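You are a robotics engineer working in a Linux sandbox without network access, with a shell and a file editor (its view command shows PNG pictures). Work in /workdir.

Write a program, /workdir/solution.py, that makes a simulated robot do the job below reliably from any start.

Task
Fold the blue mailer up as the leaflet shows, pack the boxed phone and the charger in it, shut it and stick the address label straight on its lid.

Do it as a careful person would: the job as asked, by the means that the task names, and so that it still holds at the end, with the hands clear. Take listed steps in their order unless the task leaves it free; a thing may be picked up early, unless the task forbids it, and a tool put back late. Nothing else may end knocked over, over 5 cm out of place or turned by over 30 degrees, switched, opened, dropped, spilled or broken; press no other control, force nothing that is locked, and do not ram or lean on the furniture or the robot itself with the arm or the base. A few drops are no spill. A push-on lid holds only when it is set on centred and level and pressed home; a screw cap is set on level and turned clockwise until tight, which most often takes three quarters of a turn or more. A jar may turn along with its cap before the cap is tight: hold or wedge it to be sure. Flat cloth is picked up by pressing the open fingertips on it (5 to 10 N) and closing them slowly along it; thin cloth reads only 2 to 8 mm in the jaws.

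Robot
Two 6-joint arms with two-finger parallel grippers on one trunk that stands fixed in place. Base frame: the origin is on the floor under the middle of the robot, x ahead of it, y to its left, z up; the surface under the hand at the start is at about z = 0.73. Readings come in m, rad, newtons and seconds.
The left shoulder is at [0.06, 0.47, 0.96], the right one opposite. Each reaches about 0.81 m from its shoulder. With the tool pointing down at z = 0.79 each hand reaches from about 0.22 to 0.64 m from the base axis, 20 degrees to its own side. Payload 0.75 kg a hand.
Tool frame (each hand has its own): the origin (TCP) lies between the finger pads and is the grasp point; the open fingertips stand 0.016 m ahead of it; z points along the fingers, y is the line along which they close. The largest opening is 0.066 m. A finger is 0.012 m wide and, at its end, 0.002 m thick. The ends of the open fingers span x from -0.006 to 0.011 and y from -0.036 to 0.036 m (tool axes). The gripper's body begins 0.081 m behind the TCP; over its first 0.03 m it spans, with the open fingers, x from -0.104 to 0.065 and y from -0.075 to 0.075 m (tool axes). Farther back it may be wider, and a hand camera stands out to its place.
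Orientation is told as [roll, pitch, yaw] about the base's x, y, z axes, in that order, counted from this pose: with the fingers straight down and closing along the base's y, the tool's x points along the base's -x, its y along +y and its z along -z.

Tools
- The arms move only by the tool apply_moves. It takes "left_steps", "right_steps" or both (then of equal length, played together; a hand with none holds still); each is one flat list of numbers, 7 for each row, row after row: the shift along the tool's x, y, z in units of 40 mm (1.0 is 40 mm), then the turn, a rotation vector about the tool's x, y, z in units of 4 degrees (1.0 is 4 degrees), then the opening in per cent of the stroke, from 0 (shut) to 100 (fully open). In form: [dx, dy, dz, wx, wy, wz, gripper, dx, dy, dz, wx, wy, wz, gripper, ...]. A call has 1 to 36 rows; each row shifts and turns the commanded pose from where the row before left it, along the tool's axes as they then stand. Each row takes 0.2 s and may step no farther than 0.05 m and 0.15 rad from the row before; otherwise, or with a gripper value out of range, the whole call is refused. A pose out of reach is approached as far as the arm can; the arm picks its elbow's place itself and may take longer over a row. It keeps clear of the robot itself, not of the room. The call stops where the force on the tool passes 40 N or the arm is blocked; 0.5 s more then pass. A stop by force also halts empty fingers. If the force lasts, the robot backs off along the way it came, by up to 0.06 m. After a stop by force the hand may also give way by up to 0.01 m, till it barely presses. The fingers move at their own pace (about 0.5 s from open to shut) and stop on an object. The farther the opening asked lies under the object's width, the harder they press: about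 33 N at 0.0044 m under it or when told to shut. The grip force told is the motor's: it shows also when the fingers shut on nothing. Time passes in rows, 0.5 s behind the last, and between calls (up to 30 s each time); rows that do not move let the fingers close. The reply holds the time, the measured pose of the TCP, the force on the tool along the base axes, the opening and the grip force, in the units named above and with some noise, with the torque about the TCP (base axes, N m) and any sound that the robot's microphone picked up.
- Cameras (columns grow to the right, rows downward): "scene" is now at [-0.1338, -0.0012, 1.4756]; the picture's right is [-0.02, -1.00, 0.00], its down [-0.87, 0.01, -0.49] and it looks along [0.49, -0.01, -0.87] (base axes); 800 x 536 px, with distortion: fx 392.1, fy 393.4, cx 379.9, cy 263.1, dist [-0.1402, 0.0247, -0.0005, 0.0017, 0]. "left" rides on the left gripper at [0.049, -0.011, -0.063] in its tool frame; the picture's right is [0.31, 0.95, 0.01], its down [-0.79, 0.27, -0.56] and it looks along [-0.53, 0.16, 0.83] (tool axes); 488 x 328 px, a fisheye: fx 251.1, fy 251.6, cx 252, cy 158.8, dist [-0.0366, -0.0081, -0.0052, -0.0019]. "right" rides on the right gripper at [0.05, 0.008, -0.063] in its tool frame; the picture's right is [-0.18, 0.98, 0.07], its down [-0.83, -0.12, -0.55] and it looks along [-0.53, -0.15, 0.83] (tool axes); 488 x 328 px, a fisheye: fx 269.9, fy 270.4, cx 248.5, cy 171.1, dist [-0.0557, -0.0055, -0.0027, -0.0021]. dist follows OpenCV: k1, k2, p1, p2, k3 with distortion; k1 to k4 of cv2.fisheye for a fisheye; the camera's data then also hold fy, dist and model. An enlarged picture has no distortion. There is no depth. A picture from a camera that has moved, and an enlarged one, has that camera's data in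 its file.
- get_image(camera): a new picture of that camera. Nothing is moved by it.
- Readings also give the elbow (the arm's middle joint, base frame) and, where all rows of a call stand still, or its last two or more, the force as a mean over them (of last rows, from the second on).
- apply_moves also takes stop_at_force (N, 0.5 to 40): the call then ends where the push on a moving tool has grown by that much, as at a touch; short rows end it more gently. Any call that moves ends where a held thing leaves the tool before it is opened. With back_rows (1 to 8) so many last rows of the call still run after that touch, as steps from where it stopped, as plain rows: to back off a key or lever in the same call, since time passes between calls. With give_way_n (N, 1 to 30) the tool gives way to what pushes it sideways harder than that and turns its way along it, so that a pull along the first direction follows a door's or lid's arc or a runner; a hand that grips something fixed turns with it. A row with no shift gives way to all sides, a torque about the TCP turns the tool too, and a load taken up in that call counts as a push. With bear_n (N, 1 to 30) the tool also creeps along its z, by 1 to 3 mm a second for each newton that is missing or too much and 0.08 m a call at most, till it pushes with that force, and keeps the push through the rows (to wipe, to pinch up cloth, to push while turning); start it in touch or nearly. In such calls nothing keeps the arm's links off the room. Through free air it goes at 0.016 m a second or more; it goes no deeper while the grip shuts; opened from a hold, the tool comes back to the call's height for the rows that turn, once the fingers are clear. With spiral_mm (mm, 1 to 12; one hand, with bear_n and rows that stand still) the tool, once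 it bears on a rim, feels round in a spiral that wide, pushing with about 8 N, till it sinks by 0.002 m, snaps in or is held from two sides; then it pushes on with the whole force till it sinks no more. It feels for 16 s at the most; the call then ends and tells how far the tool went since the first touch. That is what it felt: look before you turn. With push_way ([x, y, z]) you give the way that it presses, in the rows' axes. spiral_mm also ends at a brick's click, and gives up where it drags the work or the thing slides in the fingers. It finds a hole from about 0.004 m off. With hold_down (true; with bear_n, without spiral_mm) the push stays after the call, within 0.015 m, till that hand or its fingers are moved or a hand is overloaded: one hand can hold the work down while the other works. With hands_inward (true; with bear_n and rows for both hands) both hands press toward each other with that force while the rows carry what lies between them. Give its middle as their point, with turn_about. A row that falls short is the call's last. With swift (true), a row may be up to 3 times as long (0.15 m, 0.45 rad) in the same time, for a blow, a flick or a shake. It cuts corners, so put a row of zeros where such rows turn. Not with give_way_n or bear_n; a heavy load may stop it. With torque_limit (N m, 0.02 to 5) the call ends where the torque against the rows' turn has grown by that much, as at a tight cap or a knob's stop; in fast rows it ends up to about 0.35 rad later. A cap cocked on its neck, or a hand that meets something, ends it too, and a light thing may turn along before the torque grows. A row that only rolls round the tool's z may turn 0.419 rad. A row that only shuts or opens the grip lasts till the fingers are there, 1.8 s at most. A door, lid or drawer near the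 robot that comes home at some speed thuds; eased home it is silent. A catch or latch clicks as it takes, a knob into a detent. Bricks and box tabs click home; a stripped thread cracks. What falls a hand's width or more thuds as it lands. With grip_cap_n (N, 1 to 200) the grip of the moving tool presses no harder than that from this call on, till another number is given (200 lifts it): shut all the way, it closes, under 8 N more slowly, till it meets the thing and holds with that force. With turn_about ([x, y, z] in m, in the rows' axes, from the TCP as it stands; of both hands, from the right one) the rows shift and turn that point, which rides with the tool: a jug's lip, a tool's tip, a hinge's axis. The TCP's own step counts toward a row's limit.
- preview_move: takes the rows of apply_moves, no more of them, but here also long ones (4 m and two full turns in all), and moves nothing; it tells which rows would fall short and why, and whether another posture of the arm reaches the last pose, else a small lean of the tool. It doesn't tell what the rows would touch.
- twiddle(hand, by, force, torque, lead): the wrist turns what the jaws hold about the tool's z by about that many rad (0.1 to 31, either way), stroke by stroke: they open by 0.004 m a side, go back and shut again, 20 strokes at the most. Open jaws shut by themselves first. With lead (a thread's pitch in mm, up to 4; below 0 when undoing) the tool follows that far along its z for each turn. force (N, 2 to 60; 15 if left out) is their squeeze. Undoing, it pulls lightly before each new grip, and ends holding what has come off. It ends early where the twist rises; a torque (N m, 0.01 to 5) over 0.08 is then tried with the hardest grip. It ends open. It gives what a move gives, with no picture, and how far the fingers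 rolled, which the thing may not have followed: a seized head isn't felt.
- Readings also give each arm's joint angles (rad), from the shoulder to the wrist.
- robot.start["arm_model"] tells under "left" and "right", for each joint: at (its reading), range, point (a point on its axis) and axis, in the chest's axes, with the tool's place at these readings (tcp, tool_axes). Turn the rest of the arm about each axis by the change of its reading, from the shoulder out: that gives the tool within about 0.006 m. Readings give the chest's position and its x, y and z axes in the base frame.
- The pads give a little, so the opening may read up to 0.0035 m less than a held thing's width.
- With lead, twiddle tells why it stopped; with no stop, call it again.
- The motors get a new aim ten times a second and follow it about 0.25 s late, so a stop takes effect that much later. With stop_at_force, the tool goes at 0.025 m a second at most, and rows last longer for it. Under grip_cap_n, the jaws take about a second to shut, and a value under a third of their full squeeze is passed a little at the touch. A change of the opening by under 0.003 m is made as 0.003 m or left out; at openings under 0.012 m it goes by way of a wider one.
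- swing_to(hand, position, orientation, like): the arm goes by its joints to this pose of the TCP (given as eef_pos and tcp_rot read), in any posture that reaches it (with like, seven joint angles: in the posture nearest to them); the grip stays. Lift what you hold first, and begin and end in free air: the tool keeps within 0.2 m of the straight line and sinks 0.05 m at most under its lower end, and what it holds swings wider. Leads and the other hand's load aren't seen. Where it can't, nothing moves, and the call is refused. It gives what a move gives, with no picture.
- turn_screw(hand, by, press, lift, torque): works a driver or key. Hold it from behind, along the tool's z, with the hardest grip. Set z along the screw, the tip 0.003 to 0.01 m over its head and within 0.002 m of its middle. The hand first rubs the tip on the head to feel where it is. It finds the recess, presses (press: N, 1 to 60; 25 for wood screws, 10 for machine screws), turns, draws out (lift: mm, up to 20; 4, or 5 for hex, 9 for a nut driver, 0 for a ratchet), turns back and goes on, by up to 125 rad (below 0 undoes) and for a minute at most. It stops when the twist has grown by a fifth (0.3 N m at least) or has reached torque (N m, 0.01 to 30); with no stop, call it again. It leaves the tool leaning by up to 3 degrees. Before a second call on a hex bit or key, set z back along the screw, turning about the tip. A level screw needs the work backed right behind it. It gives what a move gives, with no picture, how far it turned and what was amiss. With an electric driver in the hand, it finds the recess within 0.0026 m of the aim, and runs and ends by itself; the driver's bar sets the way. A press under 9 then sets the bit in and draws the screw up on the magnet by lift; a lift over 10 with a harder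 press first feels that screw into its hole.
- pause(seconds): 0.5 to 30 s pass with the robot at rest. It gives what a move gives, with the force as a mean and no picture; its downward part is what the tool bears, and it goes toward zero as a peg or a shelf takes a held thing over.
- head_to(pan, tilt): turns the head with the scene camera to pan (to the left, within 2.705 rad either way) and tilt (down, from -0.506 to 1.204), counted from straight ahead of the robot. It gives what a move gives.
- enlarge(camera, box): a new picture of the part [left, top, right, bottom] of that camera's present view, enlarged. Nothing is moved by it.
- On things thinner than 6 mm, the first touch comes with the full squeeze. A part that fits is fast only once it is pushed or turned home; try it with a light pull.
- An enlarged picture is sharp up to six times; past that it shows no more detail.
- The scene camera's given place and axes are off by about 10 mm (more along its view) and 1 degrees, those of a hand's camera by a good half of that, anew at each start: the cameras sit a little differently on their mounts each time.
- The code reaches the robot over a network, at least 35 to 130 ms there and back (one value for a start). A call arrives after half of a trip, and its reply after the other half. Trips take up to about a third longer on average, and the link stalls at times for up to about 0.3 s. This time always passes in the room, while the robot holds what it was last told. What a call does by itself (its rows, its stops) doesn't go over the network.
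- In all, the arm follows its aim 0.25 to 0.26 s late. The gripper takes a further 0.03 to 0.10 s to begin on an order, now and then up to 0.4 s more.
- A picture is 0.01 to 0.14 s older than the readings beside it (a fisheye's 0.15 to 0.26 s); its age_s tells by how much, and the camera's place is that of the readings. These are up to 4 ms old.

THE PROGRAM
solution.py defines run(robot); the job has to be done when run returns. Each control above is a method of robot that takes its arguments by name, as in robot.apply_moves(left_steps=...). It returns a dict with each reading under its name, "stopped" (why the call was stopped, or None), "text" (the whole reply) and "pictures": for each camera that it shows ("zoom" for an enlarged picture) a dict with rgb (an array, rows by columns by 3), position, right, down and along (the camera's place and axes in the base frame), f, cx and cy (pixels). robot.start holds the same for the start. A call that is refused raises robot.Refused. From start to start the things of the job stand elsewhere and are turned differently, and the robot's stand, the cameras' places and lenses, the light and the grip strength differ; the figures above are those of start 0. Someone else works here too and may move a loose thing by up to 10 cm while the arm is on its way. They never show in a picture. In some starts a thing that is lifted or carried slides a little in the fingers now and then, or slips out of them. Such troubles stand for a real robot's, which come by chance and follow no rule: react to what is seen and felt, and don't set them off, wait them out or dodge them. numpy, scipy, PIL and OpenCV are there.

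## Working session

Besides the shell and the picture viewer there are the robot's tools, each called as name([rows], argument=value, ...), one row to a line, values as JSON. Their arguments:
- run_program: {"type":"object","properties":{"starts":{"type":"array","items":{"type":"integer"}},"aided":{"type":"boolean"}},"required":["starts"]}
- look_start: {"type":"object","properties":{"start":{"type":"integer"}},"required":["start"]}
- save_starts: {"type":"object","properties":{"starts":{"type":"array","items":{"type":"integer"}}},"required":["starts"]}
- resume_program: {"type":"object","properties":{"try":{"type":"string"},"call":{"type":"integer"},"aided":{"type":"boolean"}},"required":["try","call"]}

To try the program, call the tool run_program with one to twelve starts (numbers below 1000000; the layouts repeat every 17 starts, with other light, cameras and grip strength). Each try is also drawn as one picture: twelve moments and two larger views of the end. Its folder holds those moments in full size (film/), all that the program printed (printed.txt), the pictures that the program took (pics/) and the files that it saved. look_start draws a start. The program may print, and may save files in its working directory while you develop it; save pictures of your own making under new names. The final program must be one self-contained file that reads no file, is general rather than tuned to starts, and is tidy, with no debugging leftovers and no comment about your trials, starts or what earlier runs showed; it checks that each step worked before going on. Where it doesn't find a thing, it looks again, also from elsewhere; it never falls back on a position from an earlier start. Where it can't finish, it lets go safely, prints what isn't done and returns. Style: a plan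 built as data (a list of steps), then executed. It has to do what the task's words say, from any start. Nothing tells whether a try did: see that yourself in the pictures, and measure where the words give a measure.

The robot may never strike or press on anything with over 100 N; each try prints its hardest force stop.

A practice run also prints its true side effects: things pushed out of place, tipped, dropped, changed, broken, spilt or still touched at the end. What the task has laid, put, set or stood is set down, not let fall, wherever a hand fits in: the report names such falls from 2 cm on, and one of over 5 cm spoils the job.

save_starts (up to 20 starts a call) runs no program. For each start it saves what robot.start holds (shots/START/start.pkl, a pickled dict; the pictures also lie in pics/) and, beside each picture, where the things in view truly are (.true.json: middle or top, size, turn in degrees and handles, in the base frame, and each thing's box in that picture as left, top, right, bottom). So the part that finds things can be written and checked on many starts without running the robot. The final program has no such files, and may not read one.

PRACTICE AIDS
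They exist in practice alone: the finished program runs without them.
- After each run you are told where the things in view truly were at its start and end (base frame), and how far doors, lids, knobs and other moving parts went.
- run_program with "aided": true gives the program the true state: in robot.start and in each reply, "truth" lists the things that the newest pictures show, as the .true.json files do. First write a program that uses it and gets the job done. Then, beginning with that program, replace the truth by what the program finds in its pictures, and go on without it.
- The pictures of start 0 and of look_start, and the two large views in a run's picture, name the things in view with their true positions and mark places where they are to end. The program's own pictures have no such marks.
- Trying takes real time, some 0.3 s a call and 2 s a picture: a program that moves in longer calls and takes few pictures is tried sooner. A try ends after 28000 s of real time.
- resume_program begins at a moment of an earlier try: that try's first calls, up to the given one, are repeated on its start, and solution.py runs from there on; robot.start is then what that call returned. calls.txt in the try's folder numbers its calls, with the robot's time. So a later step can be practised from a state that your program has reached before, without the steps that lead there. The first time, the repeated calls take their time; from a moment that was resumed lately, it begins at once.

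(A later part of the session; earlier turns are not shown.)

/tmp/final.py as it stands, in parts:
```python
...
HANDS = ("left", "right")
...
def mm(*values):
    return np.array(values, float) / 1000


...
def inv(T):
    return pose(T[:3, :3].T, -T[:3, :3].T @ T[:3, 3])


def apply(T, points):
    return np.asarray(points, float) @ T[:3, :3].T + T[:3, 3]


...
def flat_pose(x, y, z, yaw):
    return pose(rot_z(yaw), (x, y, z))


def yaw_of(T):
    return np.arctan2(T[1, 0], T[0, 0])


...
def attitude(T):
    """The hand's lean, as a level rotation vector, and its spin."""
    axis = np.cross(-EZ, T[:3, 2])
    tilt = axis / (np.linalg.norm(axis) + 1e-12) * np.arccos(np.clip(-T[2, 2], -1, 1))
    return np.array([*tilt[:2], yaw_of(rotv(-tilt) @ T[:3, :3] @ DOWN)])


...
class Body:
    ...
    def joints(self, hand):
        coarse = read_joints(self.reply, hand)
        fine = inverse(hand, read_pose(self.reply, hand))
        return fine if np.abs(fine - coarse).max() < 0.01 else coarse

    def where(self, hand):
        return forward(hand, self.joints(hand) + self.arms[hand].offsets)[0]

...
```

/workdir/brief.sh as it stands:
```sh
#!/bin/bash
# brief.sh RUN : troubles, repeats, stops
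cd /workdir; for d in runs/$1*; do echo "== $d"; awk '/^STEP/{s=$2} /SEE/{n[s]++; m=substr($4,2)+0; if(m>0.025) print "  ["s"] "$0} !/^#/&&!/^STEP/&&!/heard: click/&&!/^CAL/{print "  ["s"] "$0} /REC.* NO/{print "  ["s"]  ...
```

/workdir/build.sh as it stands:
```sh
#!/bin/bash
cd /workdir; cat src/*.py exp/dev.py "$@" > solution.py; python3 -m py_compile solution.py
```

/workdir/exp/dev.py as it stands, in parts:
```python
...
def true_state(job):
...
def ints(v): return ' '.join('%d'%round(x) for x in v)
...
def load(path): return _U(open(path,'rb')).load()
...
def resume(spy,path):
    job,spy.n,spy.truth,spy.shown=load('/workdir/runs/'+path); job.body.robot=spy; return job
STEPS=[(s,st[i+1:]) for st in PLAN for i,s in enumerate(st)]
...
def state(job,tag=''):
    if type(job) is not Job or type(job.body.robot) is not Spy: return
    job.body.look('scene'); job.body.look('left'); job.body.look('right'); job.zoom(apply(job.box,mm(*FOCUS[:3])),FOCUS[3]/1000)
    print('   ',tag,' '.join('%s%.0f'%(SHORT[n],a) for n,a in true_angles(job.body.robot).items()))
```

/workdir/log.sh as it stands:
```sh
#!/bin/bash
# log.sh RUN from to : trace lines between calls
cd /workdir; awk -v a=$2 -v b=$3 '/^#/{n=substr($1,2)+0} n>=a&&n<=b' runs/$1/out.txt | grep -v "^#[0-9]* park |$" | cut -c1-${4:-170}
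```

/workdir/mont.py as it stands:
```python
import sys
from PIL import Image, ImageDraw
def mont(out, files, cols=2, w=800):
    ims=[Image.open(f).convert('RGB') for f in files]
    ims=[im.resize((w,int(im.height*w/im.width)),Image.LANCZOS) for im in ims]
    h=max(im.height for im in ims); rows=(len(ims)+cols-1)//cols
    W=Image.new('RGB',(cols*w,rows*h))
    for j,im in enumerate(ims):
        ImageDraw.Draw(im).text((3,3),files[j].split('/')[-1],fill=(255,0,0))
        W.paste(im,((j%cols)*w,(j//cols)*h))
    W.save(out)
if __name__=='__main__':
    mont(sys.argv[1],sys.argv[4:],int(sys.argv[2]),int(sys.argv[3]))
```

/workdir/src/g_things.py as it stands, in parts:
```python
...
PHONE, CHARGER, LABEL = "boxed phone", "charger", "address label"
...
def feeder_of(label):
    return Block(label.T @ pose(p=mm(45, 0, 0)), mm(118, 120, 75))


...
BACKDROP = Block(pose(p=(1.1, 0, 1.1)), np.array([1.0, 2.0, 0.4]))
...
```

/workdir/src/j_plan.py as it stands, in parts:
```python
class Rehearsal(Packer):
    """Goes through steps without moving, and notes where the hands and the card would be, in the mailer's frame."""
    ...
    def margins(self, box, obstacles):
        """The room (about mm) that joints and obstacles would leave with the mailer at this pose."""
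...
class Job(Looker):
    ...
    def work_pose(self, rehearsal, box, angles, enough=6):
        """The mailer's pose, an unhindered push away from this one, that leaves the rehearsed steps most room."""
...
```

run_program(starts=[141,139], aided=true)

```text
start 141: the program ran to its end; ended at 1251 s after 467 calls; force stops 0; side effects: none; picture: runs/112_start141/film.png
truly, at the start (base frame, m): blue mailer middle [0.294, 0.073, 0.732], turned -123.0 degrees; boxed phone middle [0.418, 0.439, 0.739], turned -101.0 degrees; blue mailer inside top [0.297, 0.071, 0.734], turned -123.0 degrees; charger middle [0.267, 0.32, 0.739], turned 128.0 degrees; address label middle [0.428, -0.215, 0.806], turned -114.0 degrees; blue mailer right back ear middle [0.3, -0.065, 0.732], turned to 0.0 degrees (shut 90.0, open 0.0); blue mailer right lid wing middle [0.373, -0.101, 0.732], turned to 0.0 degrees (shut 90.0, open 0.0); blue mailer back wall middle [0.362, 0.029, 0.732], turned to -0.0 degrees (shut 90.0, open 0.0); blue mailer lid middle [0.429, -0.014, 0.732], turned to -0.0 degrees (shut 90.0, open 0.0); blue mailer right outer wall middle [0.227, -0.031, 0.732], turned to -0.0 degrees (shut 90.0, open 0.0); blue mailer right wall top middle [0.21, -0.059, 0.732], turned to -0.0 degrees (shut 90.0, open 0.0); blue mailer tuck flap middle [0.493, -0.055, 0.732], turned to -0.0 degrees (shut 90.0, open 0.0); blue mailer left inner wall middle [0.395, 0.231, 0.732], turned to -0.0 degrees (shut 90.0, open 0.0); blue mailer right inner wall middle [0.192, -0.086, 0.732], turned to -0.0 degrees (shut 90.0, open 0.0); blue mailer left wall top middle [0.378, 0.204, 0.732], turned to -0.0 degrees (shut 90.0, open 0.0); blue mailer left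 lid wing middle [0.485, 0.073, 0.732], turned to 0.0 degrees (shut 90.0, open 0.0)
truly, at the end (base frame, m): blue mailer middle [0.317, 0.143, 0.732], turned -81.0 degrees; charger middle [0.321, 0.13, 0.759], turned 96.0 degrees; address label middle [0.319, 0.125, 0.791], turned -82.0 degrees; blue mailer right wall top middle [0.331, 0.054, 0.791], turned to 92.0 degrees (shut 90.0, open 0.0); blue mailer left wall top middle [0.303, 0.232, 0.791], turned to 88.8 degrees (shut 90.0, open 0.0); blue mailer right outer wall middle [0.331, 0.051, 0.762], turned to 89.5 degrees (shut 90.0, open 0.0); blue mailer left outer wall middle [0.303, 0.236, 0.762], turned to 89.5 degrees (shut 90.0, open 0.0); blue mailer right front ear middle [0.302, 0.05, 0.76], turned to 89.4 degrees (shut 90.0, open 0.0); blue mailer left front ear middle [0.274, 0.228, 0.76], turned to 89.6 degrees (shut 90.0, open 0.0); blue mailer right lid wing middle [0.331, 0.062, 0.767], turned to 89.0 degrees (shut 90.0, open 0.0); blue mailer right inner wall middle [0.33, 0.058, 0.762], turned to 87.3 degrees (shut 90.0, open 0.0); blue mailer left inner wall middle [0.304, 0.229, 0.763], turned to 90.5 degrees (shut 90.0, open 0.0); blue mailer left lid wing middle [0.306, 0.225, 0.767], turned to 89.0 degrees (shut 90.0, open 0.0); blue mailer lid middle [0.317, 0.143, 0.789], turned to 91.5 degrees (shut 90.0, open 0.0); label feeder middle [0.469, -0.233, 0.768], turned -114.0 degrees; blue mailer front wall middle [0.266, 0.135, 0.761], turned to 89.3 degrees (shut 90.0, open 0.0)
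truly, parts that move: blue mailer right back ear turns from 90 (shut) to 0 (open) degrees: 0 at the start, -1.2 to 164.2 on the way, 89.5 at the end; blue mailer right lid wing turns from 90 (shut) to 0 (open) degrees: 0 at the start, 0 to 152.8 on the way, 89 at the end; blue mailer back wall turns from 90 (shut) to 0 (open) degrees: -0 at the start, -0 to 139.9 on the way, 91.1 at the end; blue mailer lid turns from 90 (shut) to 0 (open) degrees: -0 at the start, -70.8 to 91.5 on the way, 91.5 at the end; blue mailer right outer wall turns from 90 (shut) to 0 (open) degrees: -0 at the start, -0 to 90.5 on the way, 89.5 at the end; blue mailer right wall top turns from 90 (shut) to 0 (open) degrees: -0 at the start, -0 to 94.5 on the way, 92 at the end; blue mailer tuck flap turns from 90 (shut) to 0 (open) degrees: -0 at the start, -0 to 132.8 on the way, 88.1 at the end; blue mailer left inner wall turns from 90 (shut) to 0 (open) degrees: -0 at the start, -0 to 110.7 on the way, 90.5 at the end

start 139: the program ran to its end; ended at 1234 s after 441 calls; force stops 0; side effects: none; picture: runs/112_start139/film.png
truly, at the start (base frame, m): blue mailer middle [0.335, 0.025, 0.737], turned -100.0 degrees; boxed phone middle [0.576, 0.292, 0.744], turned 131.0 degrees; blue mailer inside top [0.339, 0.024, 0.738], turned -100.0 degrees; charger middle [0.388, 0.339, 0.744], turned 124.0 degrees; address label middle [0.278, -0.305, 0.811], turned -94.0 degrees; blue mailer right outer wall middle [0.313, -0.096, 0.737], turned to -0.0 degrees (shut 90.0, open 0.0); blue mailer right wall top middle [0.307, -0.129, 0.737], turned to -0.0 degrees (shut 90.0, open 0.0); blue mailer right inner wall middle [0.302, -0.16, 0.737], turned to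 -0.0 degrees (shut 90.0, open 0.0); blue mailer right back ear middle [0.393, -0.1, 0.737], turned to 0.0 degrees (shut 90.0, open 0.0); blue mailer left inner wall middle [0.368, 0.21, 0.737], turned to -0.0 degrees (shut 90.0, open 0.0); blue mailer left wall top middle [0.362, 0.178, 0.737], turned to -0.0 degrees (shut 90.0, open 0.0); blue mailer right front ear middle [0.237, -0.072, 0.737], turned to -0.0 degrees (shut 90.0, open 0.0); blue mailer left outer wall middle [0.356, 0.146, 0.737], turned to -0.0 degrees (shut 90.0, open 0.0); blue mailer right lid wing middle [0.475, -0.105, 0.737], turned to 0.0 degrees (shut 90.0, open 0.0); label feeder middle [0.323, -0.309, 0.773], turned -94.0 degrees; blue mailer left front ear middle [0.276, 0.15, 0.737], turned to -0.0 degrees (shut 90.0, open 0.0)
truly, at the end (base frame, m): blue mailer middle [0.329, 0.147, 0.737], turned -82.0 degrees; blue mailer inside top [0.333, 0.148, 0.738], turned -82.0 degrees; charger middle [0.332, 0.134, 0.764], turned 97.0 degrees; address label middle [0.332, 0.124, 0.795], turned -83.0 degrees; blue mailer left wall top middle [0.316, 0.236, 0.796], turned to 85.9 degrees (shut 90.0, open 0.0); blue mailer right wall top middle [0.341, 0.058, 0.796], turned to 90.5 degrees (shut 90.0, open 0.0); blue mailer left outer wall middle [0.315, 0.24, 0.767], turned to 89.5 degrees (shut 90.0, open 0.0); blue mailer left front ear middle [0.287, 0.232, 0.765], turned to 89.6 degrees (shut 90.0, open 0.0); blue mailer left inner wall middle [0.316, 0.233, 0.768], turned to 93.4 degrees (shut 90.0, open 0.0); blue mailer left lid wing middle [0.318, 0.229, 0.772], turned to 89.4 degrees (shut 90.0, open 0.0); blue mailer right outer wall middle [0.342, 0.055, 0.767], turned to 89.5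 degrees (shut 90.0, open 0.0); blue mailer right front ear middle [0.312, 0.054, 0.765], turned to 89.4 degrees (shut 90.0, open 0.0); blue mailer right lid wing middle [0.341, 0.066, 0.772], turned to 89.0 degrees (shut 90.0, open 0.0); blue mailer right inner wall middle [0.341, 0.062, 0.767], turned to 88.8 degrees (shut 90.0, open 0.0); blue mailer lid middle [0.329, 0.147, 0.794], turned to 91.4 degrees (shut 90.0, open 0.0); blue mailer tuck flap middle [0.28, 0.14, 0.765], turned to 88.2 degrees (shut 90.0, open 0.0)
truly, parts that move: blue mailer right outer wall turns from 90 (shut) to 0 (open) degrees: -0 at the start, -0 to 90.3 on the way, 89.5 at the end; blue mailer right wall top turns from 90 (shut) to 0 (open) degrees: -0 at the start, -0 to 96.4 on the way, 90.5 at the end; blue mailer right inner wall turns from 90 (shut) to 0 (open) degrees: -0 at the start, -0 to 110.5 on the way, 88.8 at the end; blue mailer right back ear turns from 90 (shut) to 0 (open) degrees: 0 at the start, -1.3 to 165.2 on the way, 89.5 at the end; blue mailer left inner wall turns from 90 (shut) to 0 (open) degrees: -0 at the start, -0 to 110.5 on the way, 93.4 at the end; blue mailer left wall top turns from 90 (shut) to 0 (open) degrees: -0 at the start, -0 to 99.5 on the way, 85.9 at the end; blue mailer right front ear turns from 90 (shut) to 0 (open) degrees: -0 at the start, -19.3 to 170.3 on the way, 89.4 at the end; blue mailer left outer wall turns from 90 (shut) to 0 (open) degrees: -0 at the start, -0.7 to 90.4 on the way, 89.5 at the end
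```

```bash
cd /workdir && ./brief.sh 112; grep STEP runs/112_start141/out.txt | tail -7; N=$(grep "STEP 18" runs/112_start141/out.txt | sed 's/.*call \([0-9]*\).*/\1/'); ./log.sh 112_start141 $N $((N+62))
```

```text
== runs/112_start139
  [21]    STOP 384 stopped in row 9 (left hand): the held thing left the tool; the commanded pose is now the measured one
  [23] END 24 call 441 t 1233
== runs/112_start141
  [21]    STOP 409 stopped in row 8 (left hand): the held thing left the tool; the commanded pose is now the measured one
  [21]    STOP 410 stopped in row 1 (left hand): the held thing left the tool; the commanded pose is now the measured one
  [23] END 24 call 467 t 1250
STEP 17 pack the charger call 350 t 946
STEP 18 fold the tuck flap call 365 t 978
STEP 19 fold the right wing call 382 t 1036
STEP 20 fold the left wing call 389 t 1058
STEP 21 shut the lid call 401 t 1091
STEP 22 stick the address label on call 429 t 1157
STEP 23 press the lid home call 457 t 1229
#365 REC charg scene yes s0.97 sh0.98 343 -8 y87.4 err(4 3 0.4) | 
STEP 18 fold the tuck flap call 365 t 978
#366 hold_side R[-8 -91 19] e[0 -1 -1] F[-2 -3 1] g26.2 |
#367 hold_side R[-8 -91 19] e[1 -1 -1] F[-3 0 20] g8.3 |
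#368 carry R[-17 56 18] e[4 -6 -2] F[-3 -11 14] g8.3 | box(322 134 732 y7 t0) ph(322 133 742 y-83 t0) ch(325 121 759 y95 t0)
#370 SEE t992 m0.000 box(324 136 y7.8) err(2 2 1.0) rw0/8 | 
#371 release R[-6 -80 25] e[3 2 5] F[-1 -1 -2] g20.2 | box(320 137 732 y8 t0) ph(320 137 742 y-82 t0) ch(323 125 759 y95 t0)
#372 release R[-24 -85 88] e[0 -3 -1] F[4 7 -1] g20.2 |
#375 hold_flap L[132 58 166] e[3 1 -2] F[-5 3 3] g36.5 |
#376 hold_flap L[132 57 165] e[3 0 -2] F[-5 3 2] g1.9 | T3
#377 bend L[55 57 194] e[3 0 1] F[4 -1 4] g1.9 | B91 L-5 T5
#379 bend L[22 56 139] e[-3 -1 -1] F[-3 0 8] g1.9 | L-2 T127 lw-8
#381 bend L[20 57 167] e[1 0 -1] F[2 -4 1] g1.9 | L-4 T81 lw-3 box(318 138 732 y7 t0)
#382 SEE t1036 m0.000 box(321 141 y7.5) err(3 3 0.6) L-2/-4 T80/81 rw7/8 | 
STEP 19 fold the right wing call 382 t 1036
#383 bend L[20 56 167] e[1 -1 -1] F[4 -4 0] g1.9 | box(316 143 732 y7 t0) ph(316 142 742 y-83 t0) ch(319 130 759 y95 t0)
#384 fold_wing R[71 -126 114] e[1 -1 -1] F[-5 -2 2] g0.0 |
#385 fold_wing R[33 -49 113] e[3 -1 -2] F[-4 -4 3] g0.0 | rw152 ph(316 144 742 y-83 t0)
#387 fold_wing R[8 -122 125] e[0 1 -2] F[4 3 -3] g0.0 | rw88
#389 SEE t1058 m0.000 box(318 149 y7.9) err(3 5 0.9) rw87/88 | 
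STEP 20 fold the left wing call 389 t 1058
#391 hold_flap R[25 -58 166] e[1 -1 -2] F[-3 -4 3] g18.6 | rw105
#392 hold_flap R[26 -57 167] e[2 0 0] F[-3 -5 5] g1.9 | rw88 box(315 145 732 y7 t0) ch(319 132 759 y95 t0)
#393 release L[26 50 169] e[2 2 1] F[1 0 -4] g19.8 |
#394 release L[16 118 172] e[1 0 2] F[2 0 -5] g19.8 |
#395 bend R[23 -57 166] e[4 0 -2] F[4 4 11] g2.2 | T83
#396 fold_wing L[76 123 113] e[0 1 -2] F[1 1 2] g0.0 |
#397 fold_wing L[31 48 117] e[1 1 2] F[-3 2 2] g0.0 | lw154
#399 fold_wing L[8 123 128] e[0 0 1] F[3 -1 -5] g0.0 | lw89
#401 SEE t1090 m0.000 box(317 147 y7.9) err(2 3 0.7) lw90/89 | 
STEP 21 shut the lid call 401 t 1091
#403 bend R[-55 -56 105] e[-1 1 2] F[-2 -2 5] g1.9 | L49 T75 ph(314 143 742 y-82 t0) ch(317 131 759 y95 t0)
#404 bend R[-47 -56 111] e[-1 1 1] F[-1 -1 0] g1.9 | L44 T81
#405 shut_lid L[-13 23 135] e[0 1 0] F[0 -1 2] g65.9 |
#406 shut_lid L[-17 21 111] e[1 1 1] F[1 0 2] g65.9 |
#407 release R[-44 -56 113] e[0 2 2] F[0 -1 -1] g13.8 | L41 ch(319 132 759 y96 t0)
#408 release R[-54 -126 103] e[-1 0 -2] F[2 2 -3] g13.8 |
   STOP 409 stopped in row 8 (left hand): the held thing left the tool; the commanded pose is now the measured one
   STOP 410 stopped in row 1 (left hand): the held thing left the tool; the commanded pose is now the measured one
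#410 shut_lid L[-13 20 105] e[-2 0 1] F[-1 1 4] g28.2 | L46 T133 box(314 144 732 y9 t0)
#411 shut_lid L[-24 19 77] e[-2 -1 -2] F[-2 -2 7] g28.2 | L70 box(316 144 732 y9 t0) ph(316 142 742 y-82 t0)
#412 shut_lid R[-3 -46 95] e[1 -1 -4] F[1 1 2] g0.0 |
#413 shut_lid R[-9 -46 84] e[-2 -1 -7] F[2 1 4] g0.0 |
#414 shut_lid L[-25 19 77] e[-3 -1 -2] F[0 -2 -4] g60.2 | T103
#415 shut_lid L[-41 91 137] e[-1 1 -3] F[3 -4 -2] g0.0 |
#416 shut_lid R[-14 -47 66] e[0 -2 -3] F[0 0 4] g0.0 | L87 T93
#417 press_lid L[-30 46 76] e[-1 1 -2] F[2 -1 3] g0.0 |
#418 press_lid L[-31 48 58] e[-2 3 -4] F[0 4 6] g0.0 | L91
#419 shut_lid R[-15 -46 76] e[-2 -1 -4] F[3 3 -3] g0.0 |
#420 let_go R[-13 -65 119] e[-2 -1 -1] F[4 5 -4] g0.0 | T88
#424 leave_lid L[-30 45 68] e[-1 0 -2] F[0 1 -4] g0.0 |
#425 let_go L[-29 67 116] e[-3 2 -4] F[1 -3 -3] g0.0 |
```

```bash
cd /workdir && cat > exp/r.py <<'EOF'
def main(robot):
    job=resume(robot,'112_start141/ck_19.pkl'); b=job.body; b.reply=robot.start
    print(robot.start['text'][:1200])
    robot.fresh={}; state(job); B,A=true_state(job); print('box',B[:3,3]*1000,np.degrees(yaw_of(B)))
    for h in HANDS:
        T=inv(B)@b.where(h); print(h,apply(T,mm(2,0,16))*1000,np.degrees(attitude(T)),np.round(b.joints(h),2).tolist())
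    print('label',robot.truth.get(LABEL),robot.truth.get('label feeder'))
EOF
./build.sh exp/truth.py exp/r.py; python3 - <<'EOF'
import json
for n in (433,446,453,461,468,475,490,515,523,531):
    d=json.load(open(f'/workdir/runs/111_start141/pics/{n}_zoom.json')); print(n,d)
    break
EOF
```

```text
433 {'position': [-0.1256, -0.0002, 1.4842], 'right': [0.0009, -1.0, -0.0001], 'down': [-0.8122, -0.0007, -0.5833], 'along': [0.5833, 0.0007, -0.8122], 'f': 1372.2, 'cx': 690.1, 'cy': 288.1, 'age_s': 0.085}
```

resume_program(try="111_start141", call=396, aided=true)

```text
start 141: the program ran to its end; ended at 1080 s after 4 calls; force stops 0; side effects: post box flap is still touched; picture: runs/113_start141/film.png
truly, at the start (base frame, m): blue mailer middle [0.294, 0.073, 0.732], turned -123.0 degrees; boxed phone middle [0.418, 0.439, 0.739], turned -101.0 degrees; blue mailer inside top [0.297, 0.071, 0.734], turned -123.0 degrees; charger middle [0.267, 0.32, 0.739], turned 128.0 degrees; address label middle [0.428, -0.215, 0.806], turned -114.0 degrees; blue mailer right back ear middle [0.3, -0.065, 0.732], turned to 0.0 degrees (shut 90.0, open 0.0); blue mailer right lid wing middle [0.373, -0.101, 0.732], turned to 0.0 degrees (shut 90.0, open 0.0); blue mailer back wall middle [0.362, 0.029, 0.732], turned to -0.0 degrees (shut 90.0, open 0.0); blue mailer lid middle [0.429, -0.014, 0.732], turned to -0.0 degrees (shut 90.0, open 0.0); blue mailer right outer wall middle [0.227, -0.031, 0.732], turned to -0.0 degrees (shut 90.0, open 0.0); blue mailer right wall top middle [0.21, -0.059, 0.732], turned to -0.0 degrees (shut 90.0, open 0.0); blue mailer tuck flap middle [0.493, -0.055, 0.732], turned to -0.0 degrees (shut 90.0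, open 0.0); blue mailer left inner wall middle [0.395, 0.231, 0.732], turned to -0.0 degrees (shut 90.0, open 0.0); blue mailer right inner wall middle [0.192, -0.086, 0.732], turned to -0.0 degrees (shut 90.0, open 0.0); blue mailer left wall top middle [0.378, 0.204, 0.732], turned to -0.0 degrees (shut 90.0, open 0.0); blue mailer left lid wing middle [0.485, 0.073, 0.732], turned to 0.0 degrees (shut 90.0, open 0.0)
truly, at the end (base frame, m): blue mailer middle [0.305, 0.154, 0.732], turned -82.0 degrees; boxed phone middle [0.305, 0.154, 0.742], turned -82.0 degrees; blue mailer inside top [0.309, 0.155, 0.734], turned -82.0 degrees; charger middle [0.311, 0.148, 0.759], turned 96.0 degrees; address label middle [0.428, -0.215, 0.806], turned -114.0 degrees; blue mailer right lid wing middle [0.373, 0.06, 0.841], turned to 8.3 degrees (shut 90.0, open 0.0); blue mailer tuck flap middle [0.343, 0.16, 0.896], turned to 84.8 degrees (shut 90.0, open 0.0); blue mailer left lid wing middle [0.348, 0.265, 0.841], turned to -2.7 degrees (shut 90.0, open 0.0); blue mailer lid middle [0.361, 0.162, 0.841], turned to -9.2 degrees (shut 90.0, open 0.0); blue mailer left wall top middle [0.292, 0.244, 0.791], turned to 88.3 degrees (shut 90.0, open 0.0); blue mailer right wall top middle [0.318, 0.065, 0.791], turned to 84.1 degrees (shut 90.0, open 0.0); blue mailer right back ear middle [0.346, 0.069, 0.76], turned to 89.5 degrees (shut 90.0, open 0.0); blue mailer right outer wall middle [0.318, 0.062, 0.762], turned to 89.6 degrees (shut 90.0, open 0.0); blue mailer right inner wall middle [0.317, 0.069, 0.763], turned to 95.2 degrees (shut 90.0, open 0.0); blue mailer left inner wall middle [0.292, 0.24, 0.763], turned to 91.0 degrees (shut 90.0, open 0.0); blue mailer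 left back ear middle [0.32, 0.248, 0.76], turned to 89.5 degrees (shut 90.0, open 0.0)
truly, parts that move: blue mailer right back ear turns from 90 (shut) to 0 (open) degrees: 0 at the start, -4.7 to 163.1 on the way, 89.5 at the end; blue mailer right lid wing turns from 90 (shut) to 0 (open) degrees: 0 at the start, 0 to 23.6 on the way, 8.3 at the end; blue mailer back wall turns from 90 (shut) to 0 (open) degrees: -0 at the start, -0.5 to 139.5 on the way, 91.1 at the end; blue mailer lid turns from 90 (shut) to 0 (open) degrees: -0 at the start, -70.5 to 16.7 on the way, -9.2 at the end; blue mailer right outer wall turns from 90 (shut) to 0 (open) degrees: -0 at the start, -4.9 to 90.4 on the way, 89.6 at the end; blue mailer right wall top turns from 90 (shut) to 0 (open) degrees: -0 at the start, -0 to 91.5 on the way, 84.1 at the end; blue mailer tuck flap turns from 90 (shut) to 0 (open) degrees: -0 at the start, -0 to 131.5 on the way, 84.8 at the end; blue mailer left inner wall turns from 90 (shut) to 0 (open) degrees: -0 at the start, -0 to 110.8 on the way, 91 at the end
```

```bash
cd /workdir && cat runs/113_start141/out.txt | cut -c1-330; ls runs/113_start141/pics | grep png | tail -4; P=runs/113_start141/pics; python3 mont.py /tmp/m.png 2 640 $(ls $P/*.png | tail -4)
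```

```text
t: 1079.7
left_eef_pos: [0.3224, 0.22, 0.8974]
left_tcp_rot: [-1.529, 0.274, 0.29]
left_force: [3.5, -3.1, 0.2]
left_moment: [0.09, -0.05, 0.04]
left_grip_width: 0.0019
left_grip_force: 32.7
left_joint angles: [0.272, 0.452, 0.0, 2.585, 2.114, 1.477, -1.21]
left_elbow: [0.2381, 0.4201, 1.2041]
right_eef_pos: [0.4008, 0.0159, 0.8515]
right_tcp_rot: [1.251, 0.253, 0.335]
right_force: [-4.6, -3.3, 2.1]
right_moment: [-0.02, -0.01, 0.13]
right_grip_width: 0.0
right_grip_force: 26.0
right_joint angles: [0.641, 0.946, 0.0, 1.25, 1.438, 1.215, -0.298]
right_elbow: [0.2831, -0.3041, 1.0871]
right joints allow a turn about the tool's z of: [3.316, -2.618]
chest position: [0.0001, -0.0001, 0.96]
chest axes: [[1.0, 0.0, 0.0], [0.0, 1.0, 0.0001], [0.0, -0.0001, 1.0]]
head pan, tilt: [0.002, 0.948]
     B91 L-9 T85 lbe90 lt88 li91 lw-3 rbe90 ro90 rt84 ri95 rw8
box [305.  154.2 729.4] 8.024454987054352
left [ 28.8  49.  167.2] [-86.8 -12.9  22.8] [0.27, 0.45, 2.59, 2.12, 1.48, -1.21]
right [  77.8 -133.   115. ] [70.  16.6  0.3] [0.64, 0.94, 1.25, 1.44, 1.21, -0.3]
label {'name': 'address label', 'centre': [0.428, -0.215, 0.806], 'size': [0.056, 0.076, 0.0], 'yaw': -114.0, 'tilt': 0, 'foot_top_z': [0.805, 0.806]} {'name': 'label feeder', 'centre': [0.469, -0.233, 0.768], 'size': [0.12, 0.118, 0.075], 'yaw': -114.0, 'tilt': 0, 'foot_top_z': [0.731, 0.806]}
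451_scene.png
452_left.png
453_right.png
454_zoom.png
```

View /tmp/m.png

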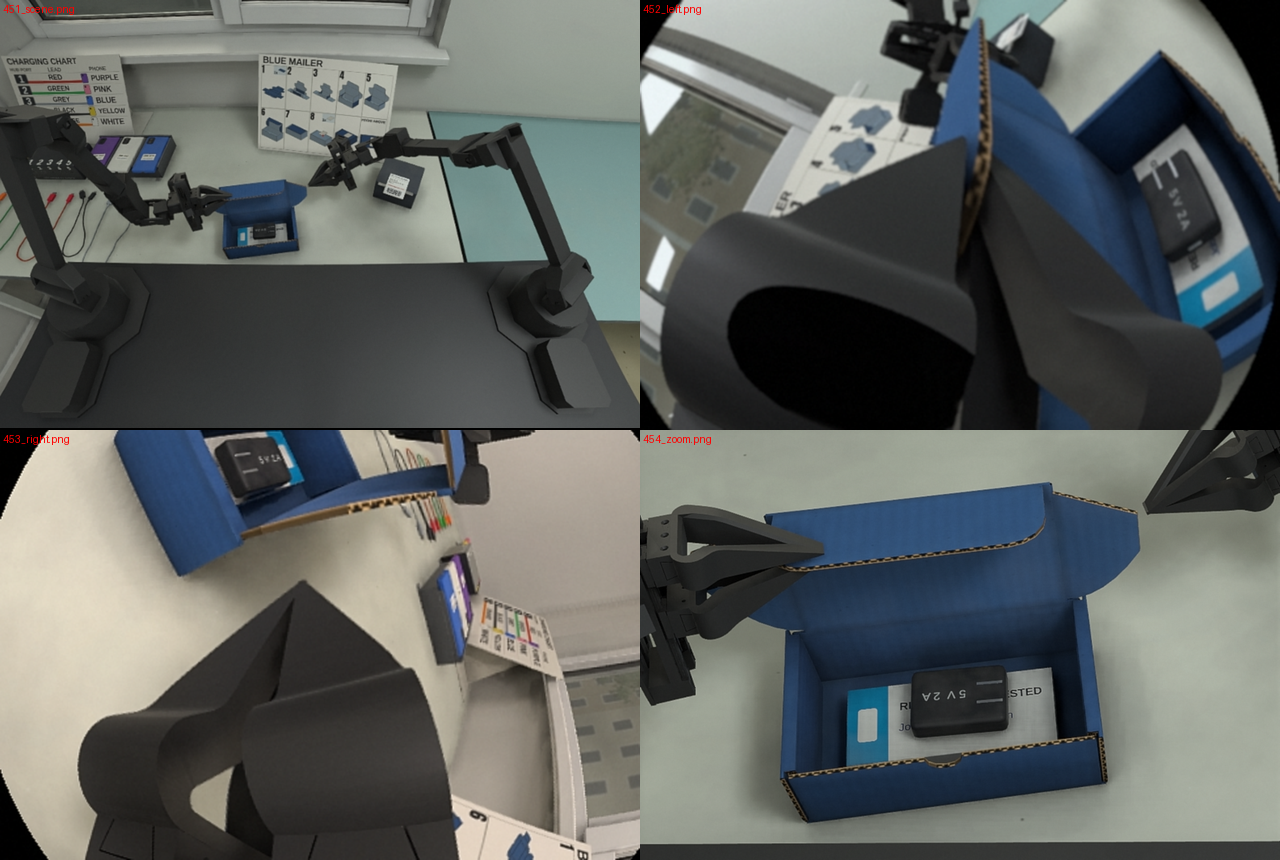

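```bash
cd /workdir && for d in $(ls -d runs/09[0-4]_* runs/112_* runs/08[0-9]_*); do [ -f $d/out.txt ] && awk -v d=$d '/^STEP 18/{f=1} /^STEP 20/{f=0} f&&/SEE/{s=$0} /^STEP 19/{t=s; g=1} g&&/ bend /{match(t,/box\([^)]*\) err\([^)]*\) L[^ ]*/); a=substr(t,RSTART,RLENGTH); match($0,/box\([^)]*\)/); print d, a, "->", substr($0,RSTART,RLENGTH); g=0}' $d/out.txt; done | tail -40; grep -n "PLATFORM\|BACKDROP" src/*.py | head -20; sed -n 1,80p src/e_panels.py; cat dry.py
```

```text
runs/081_start0 box(342 52 y1.7) err(-1 1 -0.6) L-3/-6 -> box(341 55 732 y2 t0)
runs/081_start18 box(342 81 y2.7) err(-2 2 -0.1) L2/1 -> 
runs/081_start19 box(342 45 y2.4) err(5 -4 -0.9) L-9/-12 -> box(331 56 733 y3 t0)
runs/081_start21 box(342 64 y0.5) err(9 4 -0.2) L-2/-6 -> box(329 67 727 y0 t0)
runs/081_start22 box(321 142 y6.8) err(2 3 0.5) L0/-1 -> box(316 143 732 y6 t0)
runs/081_start23 box(356 52 y1.2) err(-1 2 0.1) L-3/-5 -> box(357 54 733 y2 t0)
runs/081_start25 box(340 72 y3.0) err(2 -3 -0.7) L-1/-3 -> 
runs/081_start28 box(354 53 y-1.6) err(0 2 -0.5) L-1/-3 -> 
runs/081_start30 box(355 -3 y-0.4) err(-3 -2 -0.3) L-0/-2 -> 
runs/081_start32 box(350 23 y-0.1) err(-4 2 -0.0) L-3/-6 -> box(352 24 731 y0 t0)
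runs/085_start24 box(339 79 y3.2) err(-2 5 0.0) L-1/-4 -> box(340 76 729 y3 t0)
runs/085_start27 box(329 134 y3.9) err(2 -1 0.2) L-6/-9 -> box(324 139 732 y4 t0)
runs/085_start35 box(336 83 y6.0) err(-2 1 -0.2) L-1/-4 -> box(337 83 735 y6 t0)
runs/085_start38 box(346 57 y1.7) err(9 4 -0.4) L1/-2 -> 
runs/085_start39 box(341 137 y6.6) err(3 3 0.6) L-3/-5 -> 
runs/085_start44 box(338 117 y4.0) err(1 1 0.0) L-3/-5 -> 
runs/085_start64 box(344 -25 y2.1) err(-3 -2 -0.8) L-1/-5 -> 
runs/085_start81 box(358 -27 y-0.3) err(-4 -2 -0.9) L-2/-4 -> 
runs/085_start83 box(343 31 y1.3) err(-4 1 0.2) L-3/-7 -> box(345 35 730 y1 t0)
runs/085_start91 box(345 22 y0.3) err(0 0 0.2) L-0/-3 -> box(344 24 733 y0 t0)
runs/090_start105 box(327 152 y6.1) err(1 1 -0.2) L-6/-9 -> box(320 158 737 y7 t0)
runs/090_start107 box(320 145 y9.9) err(2 3 0.7) L-3/-5 -> box(317 145 732 y10 t0)
runs/090_start109 box(334 77 y5.2) err(-2 6 -0.1) L-1/-3 -> box(335 74 729 y5 t0)
runs/090_start114 box(334 87 y4.6) err(0 2 -0.2) L1/-0 -> 
runs/090_start115 box(342 4 y2.4) err(-3 -2 -0.7) L-6/-8 -> 
runs/090_start116 box(347 8 y1.1) err(2 1 1.1) L-2/-4 -> box(345 10 735 y0 t0)
runs/090_start117 box(348 27 y0.2) err(-6 4 -0.2) L-3/-5 -> box(353 26 731 y0 t0)
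runs/090_start118 box(341 63 y2.8) err(0 1 0.2) L0/-2 -> 
runs/090_start119 box(342 54 y1.9) err(1 0 -0.0) L-3/-5 -> box(340 57 732 y2 t0)
runs/090_start120 box(334 84 y3.8) err(-2 2 -0.1) L-1/-3 -> box(334 85 735 y4 t0)
runs/090_start121 box(344 37 y2.2) err(5 -4 -0.7) L-5/-7 -> box(339 43 733 y3 t0)
runs/090_start122 box(330 151 y8.2) err(1 1 -0.5) L-1/-3 -> 
runs/112_start139 box(330 146 y5.4) err(0 1 -0.6) L-3/-5 -> box(329 147 737 y6 t0)
runs/112_start141 box(321 141 y7.5) err(3 3 0.6) L-2/-4 -> box(316 143 732 y7 t0)
src/g_things.py:24:PLATFORM = Block(pose(p=(-0.31, 0, 0.833)), np.array([1.0, 2.0, 0.1]))
src/g_things.py:25:PLATFORM_EDGE = cuboid((100, 192), (-550, 550), (833,))
src/g_things.py:26:BACKDROP = Block(pose(p=(1.1, 0, 1.1)), np.array([1.0, 2.0, 0.4]))
src/h_job.py:675:                return min(0.012, PLATFORM.clearance(apply(aim.T, wireframe(hand_parts("right", 0.02)))).min())
src/i_look.py:70:        return Tracker(view, self.box[2, 3], view.hidden | cover(view, [PLATFORM_EDGE, contents]), other_blue)
src/i_look.py:127:        known = view.hidden | cover(view, [PLATFORM_EDGE, self.things[PHONE].points(), self.things[CHARGER].points(),
src/j_plan.py:64:        margins.append(1000 * PLATFORM.clearance(apply(box, above)).min() - 2)
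src/j_plan.py:84:        obstacles, card = [BACKDROP, self.things[LABEL], feeder_of(self.things[LABEL])], card_points(angles)


# The mailer as panels on creases

def both_halves(*half):
    return [*half, *((x, -y) for x, y in half[::-1])]


def panel_table():
    """Each panel's parent, a point and the direction of its crease, and its corners, all in the flat blank."""
    table = {
        "floor": (None, (0, 0), EX, both_halves((-51.5, 93.4), (51.5, 93.4))),
        "front": ("floor", (-51.5, 0), EY,
                  both_halves((-99, 0), (-102.2, 7.8), (-110, 11), (-110, 90), (-51.5, 90))[1:]),
        "back": ("floor", (51.5, 0), -EY, both_halves((51.5, 90), (110, 90))),
        "lid": ("back", (110.4, 0), -EY, both_halves((110.4, 82.5), (209.5, 82.5))),
        "flap": ("lid", (209.5, 0), -EY, both_halves((209.5, 77.7), (241.5, 77.7), (249.6, 75.5), (256.4, 70.6),
                                                     (261, 63.5), (262.6, 56)))}
    ear = [(54.7, 90), (54.7, 133), (58, 136.8), (92.1, 136.8), (106.8, 112.3), (108.3, 90)]
    for side, s in SIDE.items():
        for name, parent, y, corners in (
                ("front ear", "front", 90, [(-x, y) for x, y in ear[::-1]]), ("back ear", "back", 90, ear),
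                ("outer", "floor", 93.4, [(-53, 93.4), (-53, 152.3), (53, 152.3), (53, 93.4)]),
                ("top", side + " outer", 152.3, [(-49.2, 152.3), (-49, 159), (49, 159), (49.2, 152.3)]),
                ("inner", side + " top", 159, [(-49, 159), (-45.9, 215.1), (45.9, 215.1), (49, 159)]),
                ("wing", "lid", 82, [(111.5, 82), (115.3, 94.6), (121.4, 105.4), (131.2, 115.3), (142.5, 124.3),
                                     (155.5, 131.8), (185.5, 131.8), (203.5, 82)])):
            table[f"{side} {name}"] = (parent, (0, s * y), s * EX, [(x, s * y) for x, y in corners][::int(s)])
    return {name: (parent, mm(*pivot, 1.5), axis, mm(*corners))
            for name, (parent, pivot, axis, corners) in table.items()}


PANELS = panel_table()


def crease_angle(name, angles):
    """The angle given for an inner wall is that of its whole roll, which it shares with the wall's top."""
    side, _, part = name.partition(" ")
    if part not in ("top", "inner"):
        return angles.get(name, 0)
    roll = angles.get(side + " inner", 0)
    return min(0.75 * roll, 90) if part == "top" else max(0.25 * roll, roll - 90)


def panel_pose(name, angles):
    """Carries points of the flat blank to where they are with the creases at these angles (degrees)."""
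    parent, pivot, axis, _ = PANELS[name]
    if parent is None:
        return np.eye(4)
    R = rotv(axis * np.radians(crease_angle(name, angles)))
    return panel_pose(parent, angles) @ pose(R, pivot - R @ pivot)


def slab(name, angles):
    """The corners of a panel's outer and inner face."""
    corners = PANELS[name][3]
    return apply(panel_pose(name, angles), [np.column_stack([corners, [z] * len(corners)]) for z in (0, CARD)])


def card_points(angles):
    return np.vstack([np.linspace(face, np.roll(face, 1, 0), 8).reshape(-1, 3)
                      for face in (slab(name, angles)[0] for name in PANELS)])


def spot(panel, angles, point):
    """Where a point of the flat blank lies now (mm), and the normal of its panel's inner face."""
    T = panel_pose(panel, angles)
    return 1000 * apply(T, mm(*point)), T[:3, 2]


FINGER = np.array([(2 + x * (6 + 0.36 * up), y * (2 + 0.33 * up), -up)
                   for up in range(0, 61, 2) for x in (-1, 0, 1) for y in (0, 1)])


def touching(panel, angles, place, axes, fingers=(-1, 1)):
    """As spot, for a fingertip over a place on a panel's outer face when the finger just touches that face."""
    points = np.vstack([FINGER * [1, f, 1] for f in fingers]) @ axes.T @ panel_pose(panel, angles)[:3, :3] + [*place, 0]
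    corners = np.float32(1000 * PANELS[panel][3])
    depth = max([z for x, y, z in points if cv2.pointPolygonTest(corners, (x, y), False) > 0], default=0)
    return spot(panel, angles, (*place, -depth))
"""offline kinematic dry run of the whole plan on a saved start: python3 dry.py START [v]"""
exec(open('/workdir/lib.py').read()); exec(open('/workdir/exp/truth.py').read())
import itertools, functools
from scipy.spatial import ConvexHull
def dense(P):
    H=ConvexHull(P); E={tuple(sorted(e)) for s in H.simplices for e in itertools.combinations(s,2)}
    return np.vstack([P]+[P[a]+(P[b]-P[a])*np.linspace(0,1,2+int(np.linalg.norm(P[b]-P[a])/0.006))[1:-1,None] for a,b in E]),np.unique(np.round(H.equations,6),axis=0),P.mean(0),np.linalg.norm(P-P.mean(0),axis=1).max()
@functools.lru_cache(None)
def parts(o,h): return dict(zip('f1 f2 root1 root2 rail cam d405 motor'.split(),map(dense,hand_parts(h,o/1000))))
PAN={n:dense(slab(n,{}).reshape(-1,3)) for n in PANELS}
def gap(A,TA,B,TB):
    X=inv(TB)@TA
    if np.linalg.norm(apply(X,A[2])-B[2])>A[3]+B[3]+.012: return 99
    a=(apply(X,A[0])@B[1][:,:3].T+B[1][:,3]).max(1).min(); b=(apply(inv(X),B[0])@A[1][:,:3].T+A[1][:,3]).max(1).min()
    return min(a,b)*1000
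def clear(job,st,h):
    out={}
    def put(k,g,what):
        if k not in out or g<out[k][0]: out[k]=(g,what)
    T,o=st[h]; o2=OTHER[h]; PP={m:job.box@panel_pose(m,job.angles) for m in PAN} if V else {}
    for n,P in parts(round(o*1000),h).items():
        W=apply(T,P[0]); put('plat',1000*PLATFORM.clearance(W).min(),h[0]+n)
        for k,b in job.things.items(): put(k,1000*(feeder_of(b) if k==LABEL else b).clearance(W).min(),h[0]+n)
        if not V: continue
        if n[0]!='f': put('table',(W[:,2].min()-job.box[2,3])*1000,h[0]+n)
        for m,Q in parts(round(st[o2][1]*1000),o2).items(): put('hands',gap(P,T,Q,st[o2][0]),h[0]+n+'/'+m)
        for m,Q in PAN.items():
            if n[0]=='f' and m=='floor': continue
            put('fing' if n[0]=='f' else 'body',gap(P,T,Q,PP[m]),h[0]+n+'/'+m)
    return out
class Dry:
    Refused=KeyError
    def __init__(s,k): s.n=0; s.start,s.truth=shot(k); s.fresh={}
ROWS=[]; _cf=Arm.command_for
def cf(self,goal):
    r=_cf(self,goal); ROWS.append((self.hand,self.q.copy(),{h:(a.goal.T,a.opening if goal.opening is None or a is not self else goal.opening) for h,a in job.body.arms.items() if a.goal})); return r
Arm.command_for=cf
def call(self,name,**k):
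    self.robot.n+=1; r=dict(self.reply); r["stopped"]=None; r["text"]=""
    r['t']+=k.get('seconds',0)+0.7+0.2*len(k.get('left_steps',k.get('right_steps',[])))/7
    for h,a in self.arms.items():
        if a.q is None: continue
        T=forward(h,a.q)[0]; r[h+'_eef_pos']=T[:3,3]; r[h+'_tcp_rot']=Rotation.from_matrix(T[:3,:3]@DOWN).as_euler('xyz'); r[h+'_joint angles']=np.insert(a.q,2,0); r[h+'_grip_width']=max(a.opening,0.002)
    self.reply=r; return r
Body.call=call; _mv=Body.move
def mv(self,paths,*a,**k):
    ROWS.clear(); r=_mv(self,paths,*a,**k); best={}
    for h,q,st in ROWS[::-3]:
        for key,v in clear(job,st,h).items():
            if key not in best or v[0]<best[key][0]: best[key]=v
    Q=np.array([q for _,q,_ in ROWS]); f=sys._getframe(1)
    while f.f_code.co_name in('go','play','mv2'): f=f.f_back
    w=' '.join('%s %.0f(%s)'%(k,*v) for k,v in best.items() if v[0]<(3 if k=='fing' else 8 if V else 4) and not(f.f_code.co_name in('pick','slide','peel') and k in job.things) and not (k=='fing' and globals()['STEP']<0.016))
    if Q[:,4].min()<0.28: w+=' q5 %.2f'%Q[:,4].min()
    if Q[:,2].min()<0.5: w+=' q3 %.2f'%Q[:,2].min()
    if abs(Q[:,3::2]).max()>2.95: w+=' q46 %.2f'%abs(Q[:,3::2]).max()
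    if Q[:,4].max()>2.05: w+=' q5 %.2f'%Q[:,4].max()
    key=(f.f_code.co_name,re.sub(r'[-0-9.]+(?=[( ]|$)','',w))
    if w and (V or key not in SEEN): SEEN.add(key); print('  %s<%s:%d %s'%(f.f_code.co_name,f.f_back.f_code.co_name,f.f_lineno,'+'.join(h[0] for h in paths)),w)
def mv2(self,paths,step,**k): globals()['STEP']=step; mv(self,paths,step,**k)
Body.move=mv2
DONE=set(); SEEN=set(); import warnings; warnings.simplefilter('ignore')
Job.see=lambda *a:None; Job.close_in=lambda s,h,n,*ap:(s.go(h,*ap),s.things[n])[1]; Job.find_clutter=lambda s:CLUT(s); Job.gripped=Rehearsal.gripped; Job.straightened=lambda s,f,a:(DONE.add(LABEL),f)[1]; Job.locate=lambda *a:None
Job.tucked=lambda s:True; Job.slipped=lambda s,l:0; Job.pick=lambda s,n:(Packer.pick(s,n),DONE.add(n))[0]; Job.shows=lambda s,n,*a:n in DONE and Block(np.eye(4),0)
_sl=Job.slide
def sl(s,n,g): print(' slide',n,ints(s.things[n].T[:2,3]*1000),'->',ints(g[:2]*1000)); _sl(s,n,g); s.things[n].T[:3,3]=g
Job.slide=sl; _wp=Job.work_pose
def wp(s,r,b,*a):
    g=_wp(s,r,b,*a)
    if sys._getframe(1).f_code.co_name=='make_room' and g is not b: print(' pose',CUR[:22],ints([*g[:2,3]*1000,np.degrees(yaw_of(g))]),'|',' '.join('%s%.0f'%(n,m) for n,m in zip('back label feed plat Lq2: Lq3: Lq5: Lq6: Rq2: Rq3: Rq5: Rq6:'.split(),r.margins(g,[BACKDROP,s.things[LABEL],feeder_of(s.things[LABEL])])) if m<14))
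    return g
Job.work_pose=wp
V='v' in sys.argv; IMS=[]
def CLUT(s):
    r=s.body.robot.start; v=View(r['pictures']['scene']); v.rgb=cv2.resize(v.rgb,None,fx=2.5,fy=2.5,interpolation=cv2.INTER_CUBIC); v.f*=2.5; v.c=(v.c+.5)*2.5-.5; v.size=np.array(v.rgb.shape[1::-1])
    v.camera='scene'; v.told=v.T; e=match_blank(v,s.box)
    if e: v.T=v.T@twist(least_squares(lambda x:np.r_[edge_errors(v,inv(s.box)@v.T@twist(x),e),x/0.003],np.zeros(6),x_scale=.01).x)
    v.hidden=cover(v,[p for h in HANDS for p in arm_parts(h,read_pose(r,h),.066)]); s.zoom=lambda *a:v; s.v=v
    for n in (PHONE,CHARGER): t=s.things[n]; s.things[n]=_rec(v,n,flat_pose(*t.T[:2,3],s.box[2,3],yaw_of(t.T)),(.04,.04),9,.5) or t
    c=Looker.find_clutter(s)
    for p in v.project(c): cv2.circle(v.rgb,tuple(np.int32(p)),3,(255,0,0),-1)
    return c
for k in [int(a) for a in sys.argv[1:] if a not in 'vc']:
    robot=Dry(k); job=Job(Body(robot)); DONE.clear(); SEEN.clear(); m=robot.truth['blue mailer']; t0=time.time()
    job.box=flat_pose(*m['centre'][:2],m['foot_top_z'][0],np.radians(m['yaw']+90)); print('START',k,m['centre'],m['yaw']+90)
    for n,d in ((PHONE,dict(centre=[.45,.38],yaw=0,size=[.132,.056,.017])),(CHARGER,dict(centre=[.3,.42],yaw=0,size=[.056,.04,.017]))): robot.truth.setdefault(n,d)
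    job.things={n:true_thing(job,n) for n in (PHONE,CHARGER,LABEL)}
    for h in HANDS: job.body.swing(h,job.aside(h).T)
    try:
        job.clear_table()
        for n in (PHONE,CHARGER): [cv2.circle(job.v.rgb,tuple(np.int32(p)),2,(0,200,0),-1) for p in job.v.project(job.things[n].points())]
        IMS.append(sample(job.v.rgb,job.v.project(np.stack(np.meshgrid(np.arange(.72,.18,-.002),np.arange(.62,0,-.002),job.box[2,3],indexing='ij'),-1)[:,:,0])))
        for s,rest in STEPS*('c' not in sys.argv):
            CUR=s.name
            if V: print(s.name,round(job.body.reply['t']))
            job.carry_out(s,rest)
    except Trouble as e: print("TROUBLE",e,[(f.name,f.lineno) for f in traceback.extract_tb(e.__traceback__)][1:4])
    print(' t',round(job.body.reply['t']),'cpu',round(time.time()-t0))

while len(IMS)%6: IMS.append(IMS[0]*0)
cv2.imwrite('/workdir/pics/dry%s.png'%sys.argv[1],np.vstack([np.hstack(IMS[i:i+6]) for i in range(0,len(IMS),6)])[...,::-1])
```

```bash
cd /workdir && cat lib.py | head -30; cat > t8.py <<'EOF'
exec(open('/workdir/lib.py').read())
job=load('/workdir/runs/112_start141/ck_22.pkl')[0]
obst=[BACKDROP,job.things[LABEL],feeder_of(job.things[LABEL])]
N='back label feed plat Lq2: Lq3: Lq5: Lq6: Rq2: Rq3: Rq5: Rq6:'.split()
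for box,st in (((.268,.19,10),22),((.263,.114,-4),22),((.263,.114,-4),23)):
    job.box=flat_pose(box[0],box[1],job.box[2,3],np.radians(box[2]))
    s,rest=STEPS[st]; r=Rehearsal(job,[s]+rest); g=job.work_pose(r,job.box,job.angles,-1)
    print(box,st,'->',ints([*g[:2,3]*1000,np.degrees(yaw_of(g))]))
    for T in (job.box,g): print('   ',' '.join('%s%.0f'%(n,m) for n,m in zip(N,r.margins(T,obst))))
EOF
python3 t8.py; P=runs/111_start141/pics; python3 mont.py /tmp/m141.png 3 400 $P/515_zoom.png $P/523_zoom.png $P/531_zoom.png $P/562_zoom.png $P/571_zoom.png $P/582_zoom.png
```

```text
import glob,pickle,json,sys
for _f in sorted(glob.glob('/workdir/src/*.py')): exec(compile(open(_f).read(),_f,'exec'))
exec(open('/workdir/exp/dev.py').read())
def shot(s):
    r=pickle.load(open(f'/workdir/shots/{s}/start.pkl','rb')); T={}
    for c in ('scene','left','right'):
        for t in json.load(open(f'/workdir/shots/{s}/pics/000_{c}.true.json'))['things']: T[t['name']]=t
    return r,T
def pic(path):
    d=json.load(open(path[:-4]+'.json')); d['rgb']=cv2.imread(path)[...,::-1]; return View(d)
(0.268, 0.19, 10) 22 -> 350 154 7
    back191 label81 feed94 plat-23 Lq2:109 Lq3:113 Lq5:15 Lq6:-19 Rq2:40 Rq3:67 Rq5:12 Rq6:22
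    back121 label44 feed46 plat41 Lq2:94 Lq3:89 Lq5:37 Lq6:35 Rq2:40 Rq3:63 Rq5:24 Rq6:47
(0.263, 0.114, -4) 22 -> 340 99 7
    back221 label91 feed115 plat-44 Lq2:101 Lq3:95 Lq5:31 Lq6:23 Rq2:56 Rq3:101 Rq5:-30 Rq6:-5
    back131 label28 feed29 plat31 Lq2:82 Lq3:77 Lq5:40 Lq6:37 Rq2:52 Rq3:81 Rq5:24 Rq6:47
(0.263, 0.114, -4) 23 -> 296 94 0
    back221 label91 feed115 plat-18 Lq2:103 Lq3:120 Lq5:35 Lq6:23 Rq2:76 Rq3:101 Rq5:7 Rq6:73
    back205 label46 feed66 plat28 Lq2:99 Lq3:111 Lq5:40 Lq6:34 Rq2:73 Rq3:98 Rq5:24 Rq6:97
```

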